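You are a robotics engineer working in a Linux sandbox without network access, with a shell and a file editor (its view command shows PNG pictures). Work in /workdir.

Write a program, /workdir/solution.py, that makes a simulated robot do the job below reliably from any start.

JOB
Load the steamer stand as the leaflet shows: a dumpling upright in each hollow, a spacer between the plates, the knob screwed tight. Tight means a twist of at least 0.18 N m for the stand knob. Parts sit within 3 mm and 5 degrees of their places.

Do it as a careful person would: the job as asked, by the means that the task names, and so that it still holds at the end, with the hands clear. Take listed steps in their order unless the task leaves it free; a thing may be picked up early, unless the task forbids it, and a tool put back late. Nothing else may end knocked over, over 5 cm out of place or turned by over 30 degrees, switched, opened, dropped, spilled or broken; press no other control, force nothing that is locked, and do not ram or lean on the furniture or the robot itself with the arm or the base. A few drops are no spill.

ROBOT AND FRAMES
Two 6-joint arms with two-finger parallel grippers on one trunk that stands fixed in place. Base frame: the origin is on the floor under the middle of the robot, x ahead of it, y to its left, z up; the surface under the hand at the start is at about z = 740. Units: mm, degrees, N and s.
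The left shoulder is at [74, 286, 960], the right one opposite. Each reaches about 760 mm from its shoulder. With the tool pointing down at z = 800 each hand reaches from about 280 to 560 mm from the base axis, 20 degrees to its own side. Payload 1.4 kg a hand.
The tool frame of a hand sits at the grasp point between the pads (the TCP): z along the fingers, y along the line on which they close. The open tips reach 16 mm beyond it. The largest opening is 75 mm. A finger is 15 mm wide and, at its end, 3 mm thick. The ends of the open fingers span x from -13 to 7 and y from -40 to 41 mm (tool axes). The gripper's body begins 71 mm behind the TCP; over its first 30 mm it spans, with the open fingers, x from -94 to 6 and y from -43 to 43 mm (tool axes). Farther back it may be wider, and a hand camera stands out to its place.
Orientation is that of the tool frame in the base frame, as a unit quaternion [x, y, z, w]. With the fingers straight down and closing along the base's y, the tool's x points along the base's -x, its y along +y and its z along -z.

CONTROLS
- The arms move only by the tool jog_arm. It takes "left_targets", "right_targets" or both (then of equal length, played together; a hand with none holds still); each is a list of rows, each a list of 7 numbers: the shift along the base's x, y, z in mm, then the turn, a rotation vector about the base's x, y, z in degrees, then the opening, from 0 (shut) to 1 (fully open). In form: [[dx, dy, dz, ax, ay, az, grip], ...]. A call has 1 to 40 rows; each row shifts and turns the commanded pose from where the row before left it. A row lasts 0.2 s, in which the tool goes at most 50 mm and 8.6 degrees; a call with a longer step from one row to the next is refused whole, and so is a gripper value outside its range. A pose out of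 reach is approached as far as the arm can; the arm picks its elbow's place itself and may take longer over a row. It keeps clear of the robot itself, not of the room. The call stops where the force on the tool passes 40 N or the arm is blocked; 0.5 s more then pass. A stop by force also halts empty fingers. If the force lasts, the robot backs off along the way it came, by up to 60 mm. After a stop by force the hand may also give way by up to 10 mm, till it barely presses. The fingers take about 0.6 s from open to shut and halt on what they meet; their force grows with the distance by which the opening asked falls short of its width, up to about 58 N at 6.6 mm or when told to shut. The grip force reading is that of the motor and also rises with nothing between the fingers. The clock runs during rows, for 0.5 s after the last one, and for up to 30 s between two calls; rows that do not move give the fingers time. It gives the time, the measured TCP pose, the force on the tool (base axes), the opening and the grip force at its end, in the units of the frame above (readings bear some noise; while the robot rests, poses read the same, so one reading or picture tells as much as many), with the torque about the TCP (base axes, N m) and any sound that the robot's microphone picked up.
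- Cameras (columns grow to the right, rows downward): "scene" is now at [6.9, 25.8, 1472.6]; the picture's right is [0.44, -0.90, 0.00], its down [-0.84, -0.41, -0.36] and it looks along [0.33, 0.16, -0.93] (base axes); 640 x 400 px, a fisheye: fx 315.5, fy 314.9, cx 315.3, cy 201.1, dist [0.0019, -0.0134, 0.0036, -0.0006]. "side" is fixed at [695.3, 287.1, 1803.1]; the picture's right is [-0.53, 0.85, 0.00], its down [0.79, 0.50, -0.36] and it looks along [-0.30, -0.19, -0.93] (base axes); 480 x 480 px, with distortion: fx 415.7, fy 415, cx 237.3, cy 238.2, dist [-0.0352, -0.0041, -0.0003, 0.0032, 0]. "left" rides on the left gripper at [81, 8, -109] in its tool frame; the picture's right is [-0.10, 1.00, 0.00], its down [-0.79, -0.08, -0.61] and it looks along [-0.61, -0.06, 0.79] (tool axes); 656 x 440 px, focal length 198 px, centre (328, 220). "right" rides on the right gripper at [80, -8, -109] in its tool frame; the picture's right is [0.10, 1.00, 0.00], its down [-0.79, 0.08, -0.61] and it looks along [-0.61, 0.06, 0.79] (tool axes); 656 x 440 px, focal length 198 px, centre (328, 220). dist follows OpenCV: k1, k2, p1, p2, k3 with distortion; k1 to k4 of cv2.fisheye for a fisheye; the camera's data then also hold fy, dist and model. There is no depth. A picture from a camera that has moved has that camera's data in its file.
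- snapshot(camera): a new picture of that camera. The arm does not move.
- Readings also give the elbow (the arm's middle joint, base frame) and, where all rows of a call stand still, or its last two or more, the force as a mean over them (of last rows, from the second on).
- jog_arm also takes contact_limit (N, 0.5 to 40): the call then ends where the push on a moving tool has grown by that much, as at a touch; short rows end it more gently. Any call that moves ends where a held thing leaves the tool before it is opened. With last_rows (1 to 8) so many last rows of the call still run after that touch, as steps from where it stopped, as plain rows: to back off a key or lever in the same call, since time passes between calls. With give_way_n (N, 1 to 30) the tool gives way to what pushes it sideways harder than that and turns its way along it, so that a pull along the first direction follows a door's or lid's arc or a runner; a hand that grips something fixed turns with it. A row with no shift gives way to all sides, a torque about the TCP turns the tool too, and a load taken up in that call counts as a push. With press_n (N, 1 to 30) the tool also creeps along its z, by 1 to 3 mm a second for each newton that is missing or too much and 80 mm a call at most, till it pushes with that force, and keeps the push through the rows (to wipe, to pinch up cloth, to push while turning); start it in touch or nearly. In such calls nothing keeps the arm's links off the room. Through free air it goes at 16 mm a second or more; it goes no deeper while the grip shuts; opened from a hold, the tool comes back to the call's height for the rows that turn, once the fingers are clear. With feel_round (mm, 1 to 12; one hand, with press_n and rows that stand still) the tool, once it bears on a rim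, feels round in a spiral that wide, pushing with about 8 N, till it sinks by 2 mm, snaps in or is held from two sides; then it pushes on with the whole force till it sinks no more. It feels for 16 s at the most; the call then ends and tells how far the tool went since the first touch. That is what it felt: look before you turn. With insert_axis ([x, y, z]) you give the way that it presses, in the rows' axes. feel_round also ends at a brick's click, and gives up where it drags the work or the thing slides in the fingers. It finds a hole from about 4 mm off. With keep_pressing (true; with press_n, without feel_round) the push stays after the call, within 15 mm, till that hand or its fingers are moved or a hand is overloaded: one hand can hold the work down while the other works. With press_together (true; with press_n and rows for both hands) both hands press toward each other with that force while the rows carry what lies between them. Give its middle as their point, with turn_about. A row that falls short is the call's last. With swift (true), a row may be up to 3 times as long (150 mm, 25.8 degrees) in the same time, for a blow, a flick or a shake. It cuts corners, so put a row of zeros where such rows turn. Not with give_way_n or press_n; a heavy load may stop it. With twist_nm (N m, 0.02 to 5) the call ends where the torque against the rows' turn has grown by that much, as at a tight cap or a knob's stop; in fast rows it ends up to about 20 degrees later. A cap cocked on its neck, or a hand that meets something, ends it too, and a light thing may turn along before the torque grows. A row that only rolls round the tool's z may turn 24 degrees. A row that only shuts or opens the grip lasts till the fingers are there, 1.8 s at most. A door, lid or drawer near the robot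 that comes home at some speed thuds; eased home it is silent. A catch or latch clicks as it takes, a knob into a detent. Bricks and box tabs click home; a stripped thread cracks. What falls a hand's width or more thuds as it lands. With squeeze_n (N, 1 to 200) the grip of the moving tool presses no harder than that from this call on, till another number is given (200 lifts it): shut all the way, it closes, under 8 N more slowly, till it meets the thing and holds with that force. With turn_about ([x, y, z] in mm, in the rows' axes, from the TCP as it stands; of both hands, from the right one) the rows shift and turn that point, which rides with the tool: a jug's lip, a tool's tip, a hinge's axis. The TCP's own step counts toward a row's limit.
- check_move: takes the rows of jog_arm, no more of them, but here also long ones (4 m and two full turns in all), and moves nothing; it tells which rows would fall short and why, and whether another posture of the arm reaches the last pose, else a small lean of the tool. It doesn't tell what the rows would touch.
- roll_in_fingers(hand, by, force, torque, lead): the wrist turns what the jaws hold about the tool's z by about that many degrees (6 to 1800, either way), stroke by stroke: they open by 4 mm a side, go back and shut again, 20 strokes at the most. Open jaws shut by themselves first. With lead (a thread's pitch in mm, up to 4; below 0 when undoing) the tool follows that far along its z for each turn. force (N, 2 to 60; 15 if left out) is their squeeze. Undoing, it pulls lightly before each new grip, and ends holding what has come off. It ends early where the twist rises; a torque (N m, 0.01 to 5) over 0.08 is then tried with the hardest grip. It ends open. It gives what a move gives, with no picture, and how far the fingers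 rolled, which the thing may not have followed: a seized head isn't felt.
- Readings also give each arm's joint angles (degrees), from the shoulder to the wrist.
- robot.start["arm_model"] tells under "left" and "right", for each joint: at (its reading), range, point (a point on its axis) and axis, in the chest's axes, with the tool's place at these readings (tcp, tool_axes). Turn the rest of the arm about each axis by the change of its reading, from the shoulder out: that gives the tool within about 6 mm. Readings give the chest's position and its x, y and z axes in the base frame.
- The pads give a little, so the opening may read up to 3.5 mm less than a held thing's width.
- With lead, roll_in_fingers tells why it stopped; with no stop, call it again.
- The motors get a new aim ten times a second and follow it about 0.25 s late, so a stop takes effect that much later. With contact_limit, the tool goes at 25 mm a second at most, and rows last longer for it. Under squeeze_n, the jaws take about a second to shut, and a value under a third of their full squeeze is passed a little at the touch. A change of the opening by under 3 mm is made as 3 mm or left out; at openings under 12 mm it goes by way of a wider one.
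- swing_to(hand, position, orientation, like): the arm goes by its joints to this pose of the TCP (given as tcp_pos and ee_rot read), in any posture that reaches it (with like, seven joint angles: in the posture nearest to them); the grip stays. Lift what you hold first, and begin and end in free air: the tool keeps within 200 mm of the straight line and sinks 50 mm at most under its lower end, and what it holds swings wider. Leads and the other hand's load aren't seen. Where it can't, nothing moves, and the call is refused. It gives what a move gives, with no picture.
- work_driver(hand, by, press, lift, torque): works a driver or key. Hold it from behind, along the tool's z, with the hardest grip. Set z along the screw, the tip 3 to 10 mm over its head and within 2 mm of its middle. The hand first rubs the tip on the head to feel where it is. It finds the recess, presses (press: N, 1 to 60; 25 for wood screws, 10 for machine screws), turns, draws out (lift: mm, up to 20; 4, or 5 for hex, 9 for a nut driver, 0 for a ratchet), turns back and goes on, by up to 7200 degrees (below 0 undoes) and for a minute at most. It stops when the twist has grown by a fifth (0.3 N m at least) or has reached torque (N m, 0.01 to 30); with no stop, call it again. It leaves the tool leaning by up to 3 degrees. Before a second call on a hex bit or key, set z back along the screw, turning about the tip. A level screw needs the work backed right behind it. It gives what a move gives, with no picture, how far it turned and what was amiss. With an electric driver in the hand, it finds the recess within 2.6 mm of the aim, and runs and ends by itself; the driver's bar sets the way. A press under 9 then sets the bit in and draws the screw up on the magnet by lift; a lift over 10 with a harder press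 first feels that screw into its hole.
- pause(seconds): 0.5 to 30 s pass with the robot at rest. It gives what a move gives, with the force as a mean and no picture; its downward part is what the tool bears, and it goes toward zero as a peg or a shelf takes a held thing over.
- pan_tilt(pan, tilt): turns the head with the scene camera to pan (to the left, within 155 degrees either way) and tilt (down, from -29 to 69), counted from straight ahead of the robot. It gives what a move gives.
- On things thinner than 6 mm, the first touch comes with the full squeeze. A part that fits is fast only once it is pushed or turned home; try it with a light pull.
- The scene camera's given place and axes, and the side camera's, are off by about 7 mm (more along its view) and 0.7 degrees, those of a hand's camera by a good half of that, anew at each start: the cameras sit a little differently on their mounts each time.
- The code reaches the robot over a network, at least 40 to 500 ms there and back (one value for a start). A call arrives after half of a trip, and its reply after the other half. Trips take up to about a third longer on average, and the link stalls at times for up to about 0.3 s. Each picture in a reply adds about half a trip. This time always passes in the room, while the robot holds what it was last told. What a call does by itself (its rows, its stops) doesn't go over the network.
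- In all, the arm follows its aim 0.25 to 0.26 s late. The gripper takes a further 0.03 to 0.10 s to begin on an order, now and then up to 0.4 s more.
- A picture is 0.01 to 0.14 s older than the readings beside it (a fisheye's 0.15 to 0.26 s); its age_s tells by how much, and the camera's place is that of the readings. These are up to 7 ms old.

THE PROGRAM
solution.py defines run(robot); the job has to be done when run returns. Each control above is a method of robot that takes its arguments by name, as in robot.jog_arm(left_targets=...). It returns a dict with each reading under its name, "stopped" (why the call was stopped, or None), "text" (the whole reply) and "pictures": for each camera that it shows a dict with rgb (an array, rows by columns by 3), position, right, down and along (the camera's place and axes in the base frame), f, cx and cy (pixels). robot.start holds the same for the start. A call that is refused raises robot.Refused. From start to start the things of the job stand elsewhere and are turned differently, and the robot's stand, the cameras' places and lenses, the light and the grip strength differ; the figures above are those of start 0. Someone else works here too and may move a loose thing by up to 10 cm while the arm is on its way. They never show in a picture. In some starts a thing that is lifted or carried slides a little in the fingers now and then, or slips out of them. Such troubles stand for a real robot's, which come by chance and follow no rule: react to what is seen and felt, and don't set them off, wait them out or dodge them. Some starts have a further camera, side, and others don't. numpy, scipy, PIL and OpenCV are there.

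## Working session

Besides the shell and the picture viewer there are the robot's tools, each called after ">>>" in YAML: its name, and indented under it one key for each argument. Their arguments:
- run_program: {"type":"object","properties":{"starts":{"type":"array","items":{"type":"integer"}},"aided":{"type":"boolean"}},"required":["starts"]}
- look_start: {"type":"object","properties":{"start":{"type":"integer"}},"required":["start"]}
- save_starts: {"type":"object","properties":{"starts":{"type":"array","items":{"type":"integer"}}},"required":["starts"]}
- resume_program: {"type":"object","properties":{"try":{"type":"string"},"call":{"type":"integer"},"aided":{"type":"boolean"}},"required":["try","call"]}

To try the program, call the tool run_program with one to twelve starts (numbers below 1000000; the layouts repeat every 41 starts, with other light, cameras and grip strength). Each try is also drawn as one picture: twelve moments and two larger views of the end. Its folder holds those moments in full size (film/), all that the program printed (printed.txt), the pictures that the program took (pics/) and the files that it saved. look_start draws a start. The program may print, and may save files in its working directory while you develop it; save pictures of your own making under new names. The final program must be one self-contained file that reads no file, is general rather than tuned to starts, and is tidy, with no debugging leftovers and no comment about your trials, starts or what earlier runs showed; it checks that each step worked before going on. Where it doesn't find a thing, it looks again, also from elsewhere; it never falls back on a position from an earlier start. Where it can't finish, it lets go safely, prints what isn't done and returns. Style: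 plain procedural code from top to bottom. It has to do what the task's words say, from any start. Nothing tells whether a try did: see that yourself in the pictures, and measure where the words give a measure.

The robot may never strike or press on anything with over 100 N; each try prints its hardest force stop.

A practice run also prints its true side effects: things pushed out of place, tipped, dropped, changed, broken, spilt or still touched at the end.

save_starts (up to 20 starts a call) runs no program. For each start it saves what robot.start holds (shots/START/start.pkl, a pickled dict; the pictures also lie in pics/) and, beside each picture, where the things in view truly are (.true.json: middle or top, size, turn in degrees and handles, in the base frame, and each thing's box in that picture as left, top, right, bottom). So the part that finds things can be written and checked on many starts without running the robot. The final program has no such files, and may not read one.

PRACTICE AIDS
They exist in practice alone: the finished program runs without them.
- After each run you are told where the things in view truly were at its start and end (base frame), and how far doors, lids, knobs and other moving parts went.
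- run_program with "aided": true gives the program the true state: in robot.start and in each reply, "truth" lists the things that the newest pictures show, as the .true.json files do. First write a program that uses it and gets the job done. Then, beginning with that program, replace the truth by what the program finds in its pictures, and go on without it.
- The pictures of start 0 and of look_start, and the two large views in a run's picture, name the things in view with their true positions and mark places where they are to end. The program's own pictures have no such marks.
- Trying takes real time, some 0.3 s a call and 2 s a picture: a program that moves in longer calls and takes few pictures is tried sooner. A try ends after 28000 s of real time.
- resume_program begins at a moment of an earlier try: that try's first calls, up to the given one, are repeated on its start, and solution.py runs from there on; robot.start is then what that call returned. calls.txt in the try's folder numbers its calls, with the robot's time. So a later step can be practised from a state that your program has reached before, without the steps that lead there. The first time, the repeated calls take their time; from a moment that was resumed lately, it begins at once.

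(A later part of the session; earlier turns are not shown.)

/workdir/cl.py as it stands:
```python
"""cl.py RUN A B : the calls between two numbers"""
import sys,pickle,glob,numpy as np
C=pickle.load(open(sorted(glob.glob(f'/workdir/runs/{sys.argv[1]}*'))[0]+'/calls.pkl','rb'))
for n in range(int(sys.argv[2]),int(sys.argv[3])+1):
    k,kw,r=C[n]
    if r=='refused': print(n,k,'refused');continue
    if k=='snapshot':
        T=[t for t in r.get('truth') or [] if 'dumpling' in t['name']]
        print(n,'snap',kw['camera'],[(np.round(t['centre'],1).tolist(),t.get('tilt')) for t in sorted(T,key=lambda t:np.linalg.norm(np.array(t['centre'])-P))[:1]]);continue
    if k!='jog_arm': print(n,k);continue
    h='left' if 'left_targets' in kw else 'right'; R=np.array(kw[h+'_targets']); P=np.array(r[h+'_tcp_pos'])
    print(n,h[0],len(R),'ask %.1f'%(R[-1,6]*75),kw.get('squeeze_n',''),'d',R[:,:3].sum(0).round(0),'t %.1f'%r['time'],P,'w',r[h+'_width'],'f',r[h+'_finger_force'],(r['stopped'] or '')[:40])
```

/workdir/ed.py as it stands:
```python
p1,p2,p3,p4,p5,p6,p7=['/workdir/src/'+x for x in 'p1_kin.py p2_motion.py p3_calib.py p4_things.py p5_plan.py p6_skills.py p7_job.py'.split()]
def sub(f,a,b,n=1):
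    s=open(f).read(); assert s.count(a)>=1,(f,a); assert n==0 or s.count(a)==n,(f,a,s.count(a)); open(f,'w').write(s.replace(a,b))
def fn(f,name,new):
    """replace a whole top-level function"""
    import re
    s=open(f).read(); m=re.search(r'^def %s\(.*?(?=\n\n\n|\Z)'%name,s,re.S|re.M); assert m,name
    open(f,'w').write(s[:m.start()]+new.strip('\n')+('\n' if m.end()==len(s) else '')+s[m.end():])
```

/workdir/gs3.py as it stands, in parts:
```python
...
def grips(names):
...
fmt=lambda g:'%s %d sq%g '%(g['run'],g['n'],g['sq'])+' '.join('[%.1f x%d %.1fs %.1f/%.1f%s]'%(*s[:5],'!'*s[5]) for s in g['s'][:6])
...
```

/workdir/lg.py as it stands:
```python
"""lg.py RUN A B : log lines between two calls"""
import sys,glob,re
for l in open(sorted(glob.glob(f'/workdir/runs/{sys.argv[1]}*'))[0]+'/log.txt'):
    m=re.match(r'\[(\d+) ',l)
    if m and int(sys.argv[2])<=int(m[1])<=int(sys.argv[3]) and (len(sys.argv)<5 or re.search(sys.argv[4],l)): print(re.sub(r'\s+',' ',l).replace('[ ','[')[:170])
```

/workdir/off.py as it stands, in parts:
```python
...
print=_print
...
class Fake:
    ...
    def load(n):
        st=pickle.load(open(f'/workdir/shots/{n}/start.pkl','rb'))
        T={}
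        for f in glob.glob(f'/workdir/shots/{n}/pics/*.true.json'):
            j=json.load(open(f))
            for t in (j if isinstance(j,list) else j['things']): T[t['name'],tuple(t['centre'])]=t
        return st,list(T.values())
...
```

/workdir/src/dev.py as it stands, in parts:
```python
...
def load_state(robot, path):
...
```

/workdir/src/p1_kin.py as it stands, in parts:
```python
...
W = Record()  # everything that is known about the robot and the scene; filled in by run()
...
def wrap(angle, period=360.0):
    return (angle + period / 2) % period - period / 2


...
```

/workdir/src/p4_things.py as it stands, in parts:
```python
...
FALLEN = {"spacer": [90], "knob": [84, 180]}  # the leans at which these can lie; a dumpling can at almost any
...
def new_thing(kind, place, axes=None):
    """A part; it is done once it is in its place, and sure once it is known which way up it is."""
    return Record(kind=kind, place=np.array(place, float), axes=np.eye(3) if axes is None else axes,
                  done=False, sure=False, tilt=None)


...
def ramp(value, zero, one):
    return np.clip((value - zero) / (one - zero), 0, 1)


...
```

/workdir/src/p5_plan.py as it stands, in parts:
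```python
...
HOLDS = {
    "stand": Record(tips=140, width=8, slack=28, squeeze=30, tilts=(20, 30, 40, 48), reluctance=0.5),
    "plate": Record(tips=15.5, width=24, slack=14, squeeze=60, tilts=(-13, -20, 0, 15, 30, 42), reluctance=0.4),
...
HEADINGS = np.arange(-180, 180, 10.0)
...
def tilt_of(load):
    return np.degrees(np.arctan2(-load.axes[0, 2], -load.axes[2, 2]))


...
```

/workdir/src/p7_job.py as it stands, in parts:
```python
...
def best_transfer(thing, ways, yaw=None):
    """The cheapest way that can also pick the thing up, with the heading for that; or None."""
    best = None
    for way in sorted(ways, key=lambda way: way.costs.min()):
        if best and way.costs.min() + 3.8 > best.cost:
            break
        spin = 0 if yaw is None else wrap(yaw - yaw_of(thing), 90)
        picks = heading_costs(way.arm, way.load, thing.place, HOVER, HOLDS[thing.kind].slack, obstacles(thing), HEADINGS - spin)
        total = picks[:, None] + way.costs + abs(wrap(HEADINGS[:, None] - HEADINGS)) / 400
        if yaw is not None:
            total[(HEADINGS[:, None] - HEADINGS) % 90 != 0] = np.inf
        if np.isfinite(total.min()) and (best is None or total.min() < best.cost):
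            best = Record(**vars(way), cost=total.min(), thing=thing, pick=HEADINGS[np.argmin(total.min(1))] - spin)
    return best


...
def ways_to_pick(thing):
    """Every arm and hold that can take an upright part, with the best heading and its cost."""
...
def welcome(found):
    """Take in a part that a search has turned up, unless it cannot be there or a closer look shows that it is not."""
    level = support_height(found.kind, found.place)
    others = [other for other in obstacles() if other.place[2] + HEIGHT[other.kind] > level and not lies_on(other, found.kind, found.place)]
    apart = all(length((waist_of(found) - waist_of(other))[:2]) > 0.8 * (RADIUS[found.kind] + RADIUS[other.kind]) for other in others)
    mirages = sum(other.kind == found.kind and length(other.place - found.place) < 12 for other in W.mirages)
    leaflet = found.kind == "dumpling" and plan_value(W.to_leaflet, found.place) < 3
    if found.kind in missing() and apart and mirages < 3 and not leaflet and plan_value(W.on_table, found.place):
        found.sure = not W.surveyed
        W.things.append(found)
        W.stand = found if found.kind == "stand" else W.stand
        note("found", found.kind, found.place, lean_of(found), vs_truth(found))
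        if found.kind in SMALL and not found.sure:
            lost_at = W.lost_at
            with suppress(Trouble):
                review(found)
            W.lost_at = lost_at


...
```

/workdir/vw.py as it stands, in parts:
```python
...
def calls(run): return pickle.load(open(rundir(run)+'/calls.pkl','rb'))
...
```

```bash
cd /workdir && python - <<'EOF'
from ed import *
sub(p5,'tilts=(20, 30, 40, 48)','tilts=(20, 30, 40, 48, 56, 64)')
sub(p7,'''        total = picks[:, None] + way.costs + abs(wrap(HEADINGS[:, None] - HEADINGS)) / 400
        if yaw is not None:
''','''        total = picks[:, None] + way.costs + abs(wrap(HEADINGS[:, None] - HEADINGS)) / 400
        if yaw is not None:  # a plate has to end at that yaw, and sits fast in the jaws only by two of its hub's eight flats
            total += 3 * ramp(abs(wrap(HEADINGS[:, None] - yaw - 22.5, 45)), 4, 10)
''')
sub(p7,'''leaflet = found.kind == "dumpling" and plan_value''','''leaflet = found.kind not in FALLEN and plan_value''')
EOF
cat > g15.py <<'EOF'
import off,glob
from off import *
load_state(Fake(None),'runs/042_start43/state_00_47.pkl')
s=new_thing('stand',[600,0,740]); W.things=[s]; W.stand=s
for x in (620,650,680):
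    for y in (0,60):
        s.place=np.array([x,y,740.]); print(x,y,[(a.name[0],round(tilt_of(l)),round(c)) for a,l,h,c in ways_to_pick(s)])
EOF
python g15.py 2>&1 | tail; python lg.py 042_start63 125 215 | cut -c1-140
```

```text
620 0 [('l', 48, 4), ('l', 56, 4), ('l', 64, 5), ('r', 48, 5), ('r', 56, 4), ('r', 64, 5)]
620 60 [('l', 40, 5), ('l', 48, 4), ('l', 56, 4), ('l', 64, 5), ('r', 56, 5), ('r', 64, 5)]
650 0 [('l', 56, 4), ('l', 64, 5), ('r', 56, 5), ('r', 64, 5)]
650 60 [('l', 48, 4), ('l', 56, 4), ('l', 64, 5), ('r', 64, 5)]
680 0 [('l', 56, 7), ('l', 64, 5), ('r', 64, 5)]
680 60 [('l', 56, 4), ('l', 64, 5)]
[126 251s] grip [1.3 0.49 1.48] 23.8 1.7 
[126 251s] pleats 0.75 
[126 251s] in hand dumpling True [-0. 0.5] [0. 0. 0.] 23.8 1.7 T [0.3 0.3 0. ] tilt 1 
[128 254s] pleats 0.78 
[128 254s] in hand dumpling True [0. 0.02] [0. 0. 0.] 23.8 1.4 T [-0.7 -0.1 -0.5] tilt 1 
[130 259s] pleats 0.67 
[130 259s] in hand dumpling True [-0.19 -0.22] [0. 0. 0.] 23.8 0.9 T [-0.7 0.4 -0.4] tilt 0 
[130 259s] stack [-0.02 -0.07 -0.15] 0.0 19 doubt 0.19 T [-0.9 -0.1 0.2] tilt 0 
[132 263s] down [-1.28 0.04 -0.77] [-1.7 0.1 -0.6] 
[136 267s] stack [-0.03 -0.02 -0.22] 0.0 19 doubt 0.18 T [-0.9 -0.1 0.2] tilt 0 
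[136 267s] spot dumpling False False 1.00 0.31 0.20 doubt 0.18 T [1.2 -0.3 0. ] tilt 0 
[136 267s] study [374.15 170.73 770.48] 27 -27 0.36 0.01 T [-2.2 1.5 -3.3] tilt 0 
[140 272s] spot dumpling False False 1.00 0.30 0.27 doubt 0.17 T [1.2 -0.3 0. ] tilt 0 
[140 272s] study [374.48 171.14 770.4 ] 26 -33 0.36 0.01 T [-2. 1.8 -3.3] tilt 0 
[140 272s] PRINT Trying again: the dumpling is not where it was. 
[140 272s] == stack 3 
[142 274s] stack [0.01 0.08 -0.2 ] -0.0 17 doubt 0.16 T [-0.9 -0.2 0.2] tilt 0 
[142 274s] scan 0.43 [318.86 103.18 791.2 ] 
[146 284s] stack [0.05 0.02 -0.1 ] 0.0 17 doubt 0.20 T [-0.9 -0.2 0.1] tilt 0 
[146 284s] scan 0.41 [378.91 139.2 791.2 ] 
[150 294s] stack [0. 0.14 -0.24] -0.0 20 doubt 0.23 T [-0.9 -0.3 0.2] tilt 0 
[150 294s] scan 0.58 [378.91 172.34 782. ] 
[150 294s] found dumpling [378.91 172.34 765. ] 0.0 T [1.1 -4.3 0. ] tilt 0 
[154 306s] spot dumpling False False 1.00 0.35 0.22 doubt 0.19 T [1.1 -4.3 0. ] tilt 0 
[154 306s] study [381.94 194.52 778.88] 65 -75 0.40 0.04 T [-6.5 -8.9 -2.2] tilt 0 
[158 310s] spot dumpling False False 1.00 0.35 0.22 doubt 0.19 T [1.1 -4.3 0. ] tilt 0 
[158 310s] study [382.58 194.93 778.54] 63 -75 0.40 0.03 T [-7.1 -9.6 -2.4] tilt 0 
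[162 318s] found dumpling [290.44 -224.36 744. ] 0.0 T [24.6 23.4 0. ] tilt 0 
[166 326s] spot dumpling False False 0.76 0.52 0.18 doubt 0.18 T [24.6 23.4 0. ] tilt 0 
[171 340s] stack [0.04 -0.19 -0.17] 0.0 16 doubt 0.17 T [-1. -0.2 0.2] tilt 0 
[171 340s] scan 0.46 [375.95 142.15 791.2 ] 
[175 351s] stack [-0.09 0.16 -0.02] -0.0 18 doubt 0.22 T [-0.9 -0.3 0. ] tilt 0 
[175 351s] scan 0.57 [369.87 166.31 783.36] 
[175 351s] found dumpling [369.87 166.31 766.36] 0.0 T [10.1 1.7 -1.4] tilt 0 
[179 363s] spot dumpling False False 1.00 0.31 0.21 doubt 0.19 T [10.1 1.7 -1.4] tilt 0 
[179 363s] study [371.61 173.46 772.54] 30 -33 0.70 0.00 T [-0. 0.1 -4.8] tilt 0 
[183 367s] spot dumpling False False 1.00 0.30 0.24 doubt 0.17 T [10.1 1.7 -1.4] tilt 0 
[183 367s] study [359.03 180.65 781.79] 73 -32 0.53 0.00 T [4.8 -2.3 -2.5] tilt 0 
[187 377s] spot dumpling False False 1.00 0.31 0.32 doubt 0.20 T [10.1 1.7 -1.4] tilt 0 
[187 377s] study [373.95 171.1 772.86] 22 -22 0.55 0.05 T [-0.9 -0.2 -6.4] tilt 0 
[192 392s] spot dumpling True (array([378.58, 166.98, 766.36]), array([8.71, 0.67, 0. ]), 0) 0.88 0.29 0.54 doubt 0.19 T [1.4 1. -1.4] tilt 
[192 392s] UPRIGHT dumpling [378.58 166.98 766.36] 0 0 -> [350. 0. 744.] left pick -20 -0.0 0 0 left 0 -50.0 cost 6.6 8.4 
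[196 402s] spot dumpling False False 1.00 0.20 0.25 doubt 0.20 T [1.4 1. -1.4] tilt 0 
[196 402s] study [374.27 169.9 770.43] 26 -34 0.36 0.02 T [-1.8 3.2 -3.3] tilt 0 
[200 406s] spot dumpling False False 1.00 0.30 0.28 doubt 0.19 T [1.4 1. -1.4] tilt 0 
[200 406s] study [374.28 169.94 770.45] 26 -34 0.36 0.01 T [-1.8 3.2 -3.3] tilt 0 
[200 406s] PRINT Trying again: the dumpling is not where it was. 
[200 406s] == stack 3 
[202 408s] stack [0.09 -0.14 -0.23] 0.1 17 doubt 0.17 T [-1. -0.2 0.2] tilt 0 
[202 408s] scan 0.43 [318.96 103.17 791.2 ] 
[206 416s] stack [0.02 -0.04 -0.19] -0.0 18 doubt 0.18 T [-1. -0.1 0.2] tilt 0 
[206 416s] scan 0.45 [381.98 97.13 791.2 ] 
[210 425s] stack [-0.14 0.09 -0.15] -0.0 18 doubt 0.22 T [-0.8 -0.2 0.2] tilt 0 
[210 425s] scan 0.60 [366.84 157.23 787.73] 
[210 425s] found dumpling [366.84 157.23 770.73] 0.0 T [13.2 10.8 -5.7] tilt 0 
[214 436s] spot dumpling False False 1.00 0.20 0.22 doubt 0.17 T [13.2 10.8 -5.7] tilt 0 
[214 436s] study [357.71 162.63 785.02] 67 -30 0.34 0.02 T [6.4 14.8 -7.7] tilt 0 
```

```bash
cd /workdir && python cl.py 042_start63 119 127; cat gs3.py
```

```text
119 l 6 ask 50.0  d [  4.   5. -30.] t 241.7 [306.7   5.8 784.4] w 50.5 f 0.2 
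120 l 5 ask 50.0  d [ 3. -7. -8.] t 243.3 [308.2   2.4 771.4] w 50.5 f 0.1 
121 l 1 ask 50.0  d [ 1. -2.  6.] t 244.2 [308.4   2.1 771.8] w 50.5 f 0.2 
122 l 5 ask 0.0  d [0. 0. 0.] t 247.5 [308.6   2.1 772.1] w 26.3 f 4.0 
123 l 1 ask 0.0  d [0. 0. 0.] t 248.8 [308.8   1.9 772.1] w 24.3 f 6.6 
124 l 1 ask 0.0  d [0. 0. 0.] t 249.6 [308.8   1.9 772.1] w 24.4 f 6.9 
125 l 2 ask 24.0  d [0. 0. 0.] t 251.1 [308.8   1.8 772.2] w 23.8 f 1.7 
126 snap left [([309.0, 3.0, 764.0], 1)]
127 l 7 ask 24.0  d [ 8.  0. 58.] t 253.8 [310.6   4.7 816.5] w 23.8 f 1.4 
"""gs3.py RUNS : soft grips as sequences of calls; prints those that lose width+force"""
import sys,pickle,glob,numpy as np
def grips(names):
  for run in sorted(sum([glob.glob(f'/workdir/runs/{a}*') for a in names],[])):
    try: C=pickle.load(open(run+'/calls.pkl','rb'))
    except Exception: continue
    sq={'left':200,'right':200}; ask={'left':75,'right':75}; cur={}; t=0
    for n,(k,kw,r) in enumerate(C):
        if r=='refused': continue
        dt=r['time']-t if 'time' in r else 0; t=r.get('time',t)
        if k!='jog_arm': continue
        h='left' if 'left_targets' in kw else 'right'; R=np.array(kw[h+'_targets']); a=R[-1,6]*75; sq[h]=kw.get('squeeze_n',sq[h])
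        if a==0 and ask[h]>35 and sq[h]<7: cur[h]=dict(run=run[-11:],n=n,sq=sq[h],s=[],P=np.array(r[h+'_tcp_pos']))
        if h in cur:
            if a>35: yield cur.pop(h)
            else: cur[h]['s'].append((a,len(R),dt,r[h+'_width'],r[h+'_finger_force'],bool(r['stopped'])))
        ask[h]=a
fmt=lambda g:'%s %d sq%g '%(g['run'],g['n'],g['sq'])+' '.join('[%.1f x%d %.1fs %.1f/%.1f%s]'%(*s[:5],'!'*s[5]) for s in g['s'][:6])
if __name__=='__main__':
    prev=None
    for g in grips(sys.argv[1:]):
        z=g['s'][-1][3]+g['s'][-1][4]
        if (z<32.3 or g['s'][-1][3]<27.5) and (prev is None or prev[0]>33 or np.linalg.norm(prev[1]-g['P'])>20): print(fmt(g))
        prev=z,g['P']
```

```bash
cd /workdir && cat > gs4.py <<'EOF'
"""position-mode closings on dumplings (no squeeze limit in force)"""
import sys,pickle,glob,numpy as np
for run in sorted(sum([glob.glob(f'/workdir/runs/{a}*') for a in sys.argv[1:]],[])):
    try: C=pickle.load(open(run+'/calls.pkl','rb'))
    except Exception: continue
    sq={'left':200,'right':200}; ask={'left':75,'right':75}; cur={}; t=0; G=[]
    for n,(k,kw,r) in enumerate(C):
        if r=='refused': continue
        dt=r['time']-t if 'time' in r else 0; t=r.get('time',t)
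        if k!='jog_arm': continue
        h='left' if 'left_targets' in kw else 'right'; R=np.array(kw[h+'_targets']); a=R[-1,6]*75; sq[h]=kw.get('squeeze_n',sq[h])
        if 25<a<37 and ask[h]>=37 and h not in cur: cur[h]=dict(run=run[-11:],n=n,s=[],from_=ask[h])
        if h in cur:
            if a>39: G.append(cur.pop(h))
            else: cur[h]['s'].append('[%s sq%g %.1fs %.1f/%.1f%s]'%(','.join('%.0f'%x for x in dict.fromkeys((R[:,6]*75).round(1))),sq[h],dt,r[h+'_width'],r[h+'_finger_force'],'!'*bool(r['stopped']))); cur[h]['w']=min(cur[h].get('w',99),r[h+'_width'])
        ask[h]=a
    bad=[g for g in G if g['w']<28]
    print(run[-11:],len(G),len(bad))
    for g in bad[:1]+G[1:2]: print('    ',g['n'],'%.0f'%g['from_'],' '.join(g['s'][:5]))
EOF
python gs4.py 030 025_start1 041_start5 2>&1 | head -50 | cut -c1-210
```

```text
/025_start1 8 3
     82 40 [36 sq200 1.9s 35.9/0.0] [36 sq200 7.0s 35.9/0.0] [36 sq200 2.6s 35.9/0.1] [36 sq200 2.9s 35.9/0.0] [0 sq30 1.1s 12.0/0.1]
     144 50 [36 sq200 1.2s 35.3/1.1] [31 sq200 1.1s 28.7/6.7!]
025_start12 6 1
     82 40 [36 sq200 1.9s 35.8/0.1] [36 sq200 5.7s 35.8/0.1] [36 sq200 2.9s 35.8/0.0] [36 sq200 2.8s 35.8/0.0] [0 sq30 1.3s 17.0/0.1]
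     129 50 [36 sq200 1.3s 34.2/1.8!]
030_start10 36 0
     184 38 [34 sq200 1.4s 34.3/1.1!] [31 sq200 1.7s 31.1/0.1] [31 sq200 1.6s 31.1/0.1] [31 sq200 1.8s 31.1/0.0] [31 sq200 1.1s 31.1/0.3]
030_start16 36 0
     307 38 [34 sq200 1.1s 33.0/1.9!] [31 sq200 1.1s 30.9/4.5] [31 sq200 1.6s 30.9/4.7] [31 sq200 1.8s 30.9/4.7] [31 sq200 1.0s 30.9/4.0]
/030_start7 29 0
     426 38 [34 sq200 1.3s 34.3/0.7] [31 sq200 0.9s 31.0/4.2!] [31 sq200 1.4s 31.0/4.5] [31 sq200 1.6s 31.0/3.9] [31 sq200 0.8s 31.0/4.5]
041_start55 96 0
     56 50 [33 sq200 1.1s 33.4/2.1!]
041_start58 119 0
     197 50 [38,35 sq200 1.2s 35.3/0.1] [32 sq200 1.0s 31.9/1.3!]
```

```bash
cd /workdir && cat > gs5.py <<'EOF'
from gs3 import *
import collections
for names in (['028'],['029'],['033'],['035','036'],['040'],['041'],['042']):
    G=list(grips(names)); H=collections.defaultdict(list)
    for g in G: H[g['s'][0][1],g['sq']].append(g)
    for k,gs in H.items():
        if len(gs)<30: continue
        A=np.array([g['s'][0][2:5] for g in gs]); z=A[:,1]+A[:,2]
        print(names,'rows,sq',k,len(gs),'dt',np.percentile(A[:,0],[5,50,95,99]).round(1),'w',np.percentile(A[:,1],[0,1,5,50,95]).round(1),'w+f',np.percentile(z,[0,1,5,25,50]).round(1),'n<32.3:',(z<32.3).sum())
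G=list(grips(['042']))
for g in sorted(G,key=lambda g:g['s'][0][3]+g['s'][0][4])[:9]+G[:5]: print(fmt(g)[:150])
EOF
python gs5.py 2>&1 | tail -40
```

```text
['028'] rows,sq (5, 4.2) 198 dt [2.4 2.6 2.9 3. ] w [28.1 28.5 29.  31.  32. ] w+f [30.8 33.6 34.1 34.6 35. ] n<32.3: 1
['028'] rows,sq (5, 3) 432 dt [2.4 2.6 2.9 3.1] w [28.7 29.  29.6 31.1 32.4] w+f [31.2 33.7 34.  34.5 35. ] n<32.3: 1
['028'] rows,sq (5, 3.6) 216 dt [2.4 2.6 2.8 3.2] w [28.1 28.6 28.9 31.4 32.3] w+f [32.9 33.6 33.9 34.5 35.2] n<32.3: 0
['029'] rows,sq (5, 3) 164 dt [2.4 2.7 3.  3.4] w [26.6 28.5 30.4 31.4 32.3] w+f [33.5 33.7 34.1 34.7 35.1] n<32.3: 0
['033'] rows,sq (5, 3) 1119 dt [2.5 2.8 3.  3.3] w [ 0.  27.9 28.9 31.1 32. ] w+f [ 0.1 32.7 33.6 34.4 34.9] n<32.3: 3
['035', '036'] rows,sq (1, 3) 199 dt [1.6 1.8 2.6 3.8] w [ 0.   0.  29.3 32.4 34.6] w+f [ 0.1 12.4 34.8 36.6 39.1] n<32.3: 8
['040'] rows,sq (1, 3) 89 dt [1.6 1.9 2.7 3. ] w [24.6 25.  25.5 31.9 34.4] w+f [28.4 29.4 33.  35.4 36.9] n<32.3: 4
['041'] rows,sq (1, 3.0) 214 dt [1.6 1.8 2.1 3.6] w [ 0.   3.3 29.9 31.5 33.1] w+f [15.8 28.  34.1 35.3 36.2] n<32.3: 5
['041'] rows,sq (1, 4.0) 294 dt [1.6 1.8 2.1 2.3] w [25.5 27.  29.6 31.6 33.1] w+f [26.7 33.1 33.8 36.1 37. ] n<32.3: 2
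['042'] rows,sq (5, 3) 91 dt [2.4 2.7 3.  3.2] w [26.3 29.  30.2 31.2 32.1] w+f [30.3 33.5 34.2 34.7 35.3] n<32.3: 1
042_start63 122 sq3 [0.0 x5 3.3s 26.3/4.0] [0.0 x1 1.3s 24.3/6.6] [0.0 x1 0.8s 24.4/6.9] [24.0 x2 1.5s 23.8/1.7] [24.0 x7 2.7s 23.8/1.4] [24.0 x16 4.8
042_start61 142 sq3 [0.0 x5 2.9s 31.8/2.1] [0.0 x1 1.2s 31.8/2.5] [31.4 x2 1.3s 31.8/2.7] [31.4 x7 3.4s 31.8/2.9] [31.4 x19 6.0s 31.8/3.0] [31.4 x6 3.
/042_start4 106 sq3 [0.0 x5 2.8s 30.9/3.2] [0.0 x1 1.0s 30.9/3.1] [30.5 x2 1.1s 30.9/3.5] [30.5 x8 3.2s 30.9/3.1] [30.5 x22 6.2s 30.9/3.3] [30.5 x5 2.
042_start58 306 sq3 [0.0 x5 2.7s 31.2/2.9] [0.0 x1 0.8s 31.2/3.2] [30.8 x2 0.9s 31.2/3.0] [30.8 x7 2.3s 31.2/3.1] [30.8 x40 10.9s 31.2/2.5] [30.8 x1 0
042_start58 438 sq3 [0.0 x5 2.6s 31.9/2.3] [0.0 x1 0.7s 31.9/2.2] [31.5 x2 1.0s 31.9/2.6] [31.5 x7 2.5s 31.9/2.7] [31.5 x20 5.4s 31.9/2.7] [31.5 x5 2.
/042_start4 250 sq3 [0.0 x5 2.6s 31.8/2.4] [0.0 x1 1.0s 31.8/2.8] [31.4 x2 1.2s 31.8/2.4] [31.4 x7 3.0s 31.8/3.4] [31.4 x19 6.1s 31.8/2.9] [31.4 x5 2.
/042_start4 512 sq3 [0.0 x5 2.9s 32.1/2.1] [0.0 x1 1.0s 32.1/2.6] [31.7 x2 1.2s 32.1/2.8] [31.7 x7 3.1s 32.1/2.5] [31.7 x40 10.4s 32.1/2.5] [31.7 x4 1
042_start53 119 sq3 [0.0 x5 3.1s 32.0/2.2] [0.0 x1 1.1s 32.0/2.6] [31.6 x2 1.3s 32.0/3.0] [31.6 x7 3.3s 32.0/2.5] [31.6 x29 7.9s 32.0/2.0] [31.6 x5 2.
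042_start58 115 sq3 [0.0 x5 2.5s 30.8/3.4] [0.0 x1 0.8s 30.8/3.3] [30.4 x2 1.0s 30.8/4.1] [30.4 x8 2.7s 30.8/3.6] [30.4 x33 8.9s 30.8/3.8] [30.4 x5 2.
042_start10 98 sq3 [0.0 x5 2.9s 30.8/4.2] [0.0 x1 1.0s 30.8/3.9] [30.4 x2 1.2s 30.8/4.2] [30.4 x7 3.2s 30.8/3.9] [30.4 x36 11.5s 30.8/3.8] [30.4 x6 3.
042_start10 119 sq3 [0.0 x5 2.8s 31.1/3.7] [0.0 x1 1.1s 31.1/3.8] [30.7 x2 1.2s 31.1/4.0] [30.7 x7 2.8s 31.1/4.1] [30.7 x16 4.8s 31.1/4.3] [30.7 x6 3.
042_start10 140 sq3 [0.0 x5 2.9s 31.9/3.7] [0.0 x1 0.9s 31.9/3.2] [31.5 x2 1.2s 31.9/3.8] [31.5 x7 3.2s 31.9/3.2] [31.5 x14 5.0s 31.9/3.5] [31.5 x6 3.
042_start10 162 sq3 [0.0 x5 3.1s 31.3/4.5] [0.0 x1 1.0s 31.3/4.3] [30.9 x2 1.2s 31.3/4.2] [30.9 x7 3.1s 31.6/0.1!] [30.9 x1 1.0s 31.6/0.0]
042_start10 182 sq3 [0.0 x5 2.7s 30.5/4.3] [0.0 x1 1.1s 30.5/3.7] [30.1 x2 1.2s 30.5/4.4] [30.1 x7 3.3s 30.5/3.9] [30.1 x35 10.4s 30.5/3.9] [30.1 x5 2
```

```bash
cd /workdir && python lg.py 042_start63 215 2000 'PRINT|FETCH|UPRIGHT|SHIFT|reach' | cut -c1-150 | tail -32; python lg.py 042_start4 283 312 | cut -c1-140;  python lg.py 042_start53 134 150 | cut -c1-140
```

```text
[336 756s] FETCH dumpling [311.21 -64.64 744. ] left tilt -0 pick -30 cost 8.1 
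[362 804s] PRINT Trying again: the left hand keeps missing its aim. 
[410 922s] PRINT Trying again: the dumpling cannot be put in its place as it is held. 
[412 929s] PRINT [412] left hand out of reach, approached as far as the arm can: row 17 (row 17: the arm would meet the other arm; short by 4.0 mm and
[413 930s] PRINT Trying again: the left arm has come to the end of its reach. 
[415 932s] PRINT Trying again: the dumpling cannot be put in its place as it is held. 
[418 936s] PRINT [418] left hand out of reach, approached as far as the arm can: row 1 (row 1: the arm would meet the other arm; short by 19.0 mm and 
[419 936s] PRINT Trying again: the left arm has come to the end of its reach. 
[421 939s] PRINT Trying again: the dumpling cannot be put in its place as it is held. 
[424 943s] PRINT [424] left hand out of reach, approached as far as the arm can: row 1 (row 1: the arm would meet the other arm; short by 19.0 mm and 
[425 944s] PRINT Giving up: the left arm has come to the end of its reach. Not done: 2 x plate, 2 x spacer, 1 x knob, 11 x dumpling, tightening the kn
[428 947s] PRINT [428] left hand out of reach, approached as far as the arm can: row 1 (row 1: the arm would meet the other arm; short by 18.0 mm and 
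[285 608s] stack [0.06 0.17 -0.99] 0.0 18 doubt 0.83 T [1.4 -0.9 1. ] tilt 1 
[285 608s] spot dumpling True (array([342.18, 283.76, 817. ]), array([-1.6 , -1.99, 0. ]), 0) 1.00 0.16 0.75 doubt 0.83 T [1.8 -0.8 0. ] til
[285 608s] NESTED [-1.6 -1.99 0. ] T [1.8 -0.8 0. ] tilt 1 
[285 608s] == stack 10 
[285 608s] FETCH dumpling [212.82 -3.29 744. ] left tilt -12 pick -40 cost 13.1 
[289 621s] spot dumpling False False 1.00 0.00 0.25 doubt 0.42 T [7.2 67.3 0. ] tilt 0 
[289 621s] PRINT Trying again: the dumpling is not where it was. 
[289 621s] == stack 10 
[291 624s] found dumpling [272.01 -76.96 744. ] 0.0 T [-1. -0. 0.] tilt 0 
[296 641s] spot dumpling True (array([271.67, -75.77, 744. ]), array([-0.34, 1.19, 0. ]), 0) 1.00 1.00 0.77 doubt 0.72 T [-0.7 -1.2 0. ] til
[296 641s] FETCH dumpling [271.67 -75.77 744. ] left tilt -0 pick -60 cost 8.7 
[301 660s] spot dumpling True (array([271.42, -76.57, 744. ]), array([-0.25, -0.8 , 0. ]), 0) 1.00 1.00 0.76 doubt 0.65 T [-0.4 -0.4 0. ] ti
[303 664s] down [-0.46 1.39 -1.3 ] [-0.7 3. 0.8] 
[308 670s] grip [2.62 0.56 2.15] 31.2 4.0 
[308 670s] pleats 0.77 
[308 670s] in hand dumpling True [0.13 -0.24] [0. 0. 0.] 31.2 4.0 T [-0.9 -1.1 -0. ] tilt 0 
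[310 673s] pleats 0.75 
[310 673s] in hand dumpling True [-0.13 -0.14] [0. 0. 0.] 31.2 4.2 T [-0.6 -0.7 -0.2] tilt 0 
[312 678s] pleats 0.77 
[312 678s] in hand dumpling True [-0. -0.26] [0. 0. 0.] 31.2 4.3 T [1.7 0.3 0.2] tilt 0 
[312 678s] stack [-0.1 -0.59 -0.49] 0.1 18 doubt 0.39 T [1.5 -0.3 0.5] tilt 1 
[138 328s] spot dumpling False False 1.00 0.00 0.21 doubt 0.40 T [-14.2 55.5 0. ] tilt 0 
[138 328s] PRINT Trying again: the dumpling is not where it was. 
[138 328s] == stack 4 
[140 331s] stack [-0.2 1.31 -0.66] -0.0 18 doubt 0.25 T [1.6 -0.9 0.7] tilt 0 
[140 331s] scan 0.38 [375.42 82.9 791.2 ] 
[140 331s] found dumpling [362.94 -40.9 744. ] 0.0 T [3.1 -1.1 0. ] tilt 0 
[144 339s] spot dumpling True (array([362.86, -40.86, 744. ]), array([-0.08, 0.05, 0. ]), 0) 1.00 1.00 0.78 doubt 0.35 T [3.1 -1.1 0. ] tilt
[144 339s] FETCH dumpling [362.86 -40.86 744. ] left tilt -0 pick -50 cost 8.2 
[149 358s] spot dumpling True (array([362.76, -41.81, 744. ]), array([-0.1 , -0.96, 0. ]), 0) 1.00 1.00 0.79 doubt 0.52 T [3.2 -0.2 0. ] til
```

```bash
cd /workdir && grep -n "def attitude" -A4 src/p1_kin.py; grep -n "def about" -A4 src/p1_kin.py; grep -n "def spare_angle" -A14 src/p1_kin.py; sed -n 88,101p src/p4_things.py; ls runs | grep start24 | tail -3; ls runs/036_start24/state* | head -4;  python lg.py 036_start24 40 400 'found knob|found spacer|SHIFT|PRINT' | cut -c1-130 | head
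```

```text
94:def attitude(heading, tilt):
95-    """Tool axes with the jaws closing level and the fingers leaning by tilt toward heading."""
96-    return about(2, heading) @ about(1, -np.asarray(tilt, float)) @ np.diag([-1.0, 1.0, -1.0])
97-
98-
57:def about(axis, angle):
58-    """Rotation matrices about the x, y or z axis (0, 1, 2), for any array of angles."""
59-    angle = np.radians(angle)
60-    i, j = (axis + 1) % 3, (axis + 2) % 3
61-    m = np.zeros(np.shape(angle) + (3, 3))
229:def spare_angle(arm, q):
230-    """How far the joints are from the nearest end of their range; each mm of reach that is left counts as a degree."""
231-    bend, least = q[..., 2] - STRAIGHT, np.maximum(1.15 * least_bend(arm, arm.errors, q), 8)
232-    stretch = np.radians(1) ** 2 / 2 / (1 / UPPER_ARM + 1 / FOREARM) * (bend * abs(bend) - least ** 2)
233-    return np.minimum(np.minimum(q - arm.low, arm.high - q).min(-1), stretch)
def hand_blocks(side, width):
    """The gripper as convex blocks in the tool's axes, each the corners of a lower and an upper rectangle."""
    def rectangle(x0, x1, y0, y1, z):
        return [(x0, y0, z), (x1, y0, z), (x1, y1, z), (x0, y1, z)]
    gap, lens = width / 2, 8 * side
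    blocks = [[rectangle(-8, 7, s * gap, s * (gap + 3), 16), rectangle(-13, 7, s * gap, s * (gap + 6.5), 0)] for s in (1, -1)]
    blocks += [[rectangle(-13, 7, s * gap, s * (gap + 6.5), 0), rectangle(-66, 7, s * (gap + 2), s * (gap + 24), -62)] for s in (1, -1)]
    boxes = [(-94, 7, -gap - 24, gap + 24, -63, -72), (-94, 6, -43, 43, -72, -101), (-72, -16, -28, 28, -101, -200),
             (-16, 78, lens - 9, lens + 9, -118, -130), (75, 100, lens - 13, lens + 13, -108, -134)]
    return np.array(blocks + [[rectangle(*box[:4], box[4]), rectangle(*box[:4], box[5])] for box in boxes], float)


# ---------------------------------------------------------------- seeing the parts

023_start24
026_start24
027_start24ls: cannot access 'runs/036_start24/state*': No such file or directory
Traceback (most recent call last):
  File "/workdir/lg.py", line 3, in <module>
    for l in open(sorted(glob.glob(f'/workdir/runs/{sys.argv[1]}*'))[0]+'/log.txt'):
                  ~~~~~~~~~~~~~~~~~~~~~~~~~~~~~~~~~~~~~~~~~~~~~~~~~~^^^
IndexError: list index out of range
```

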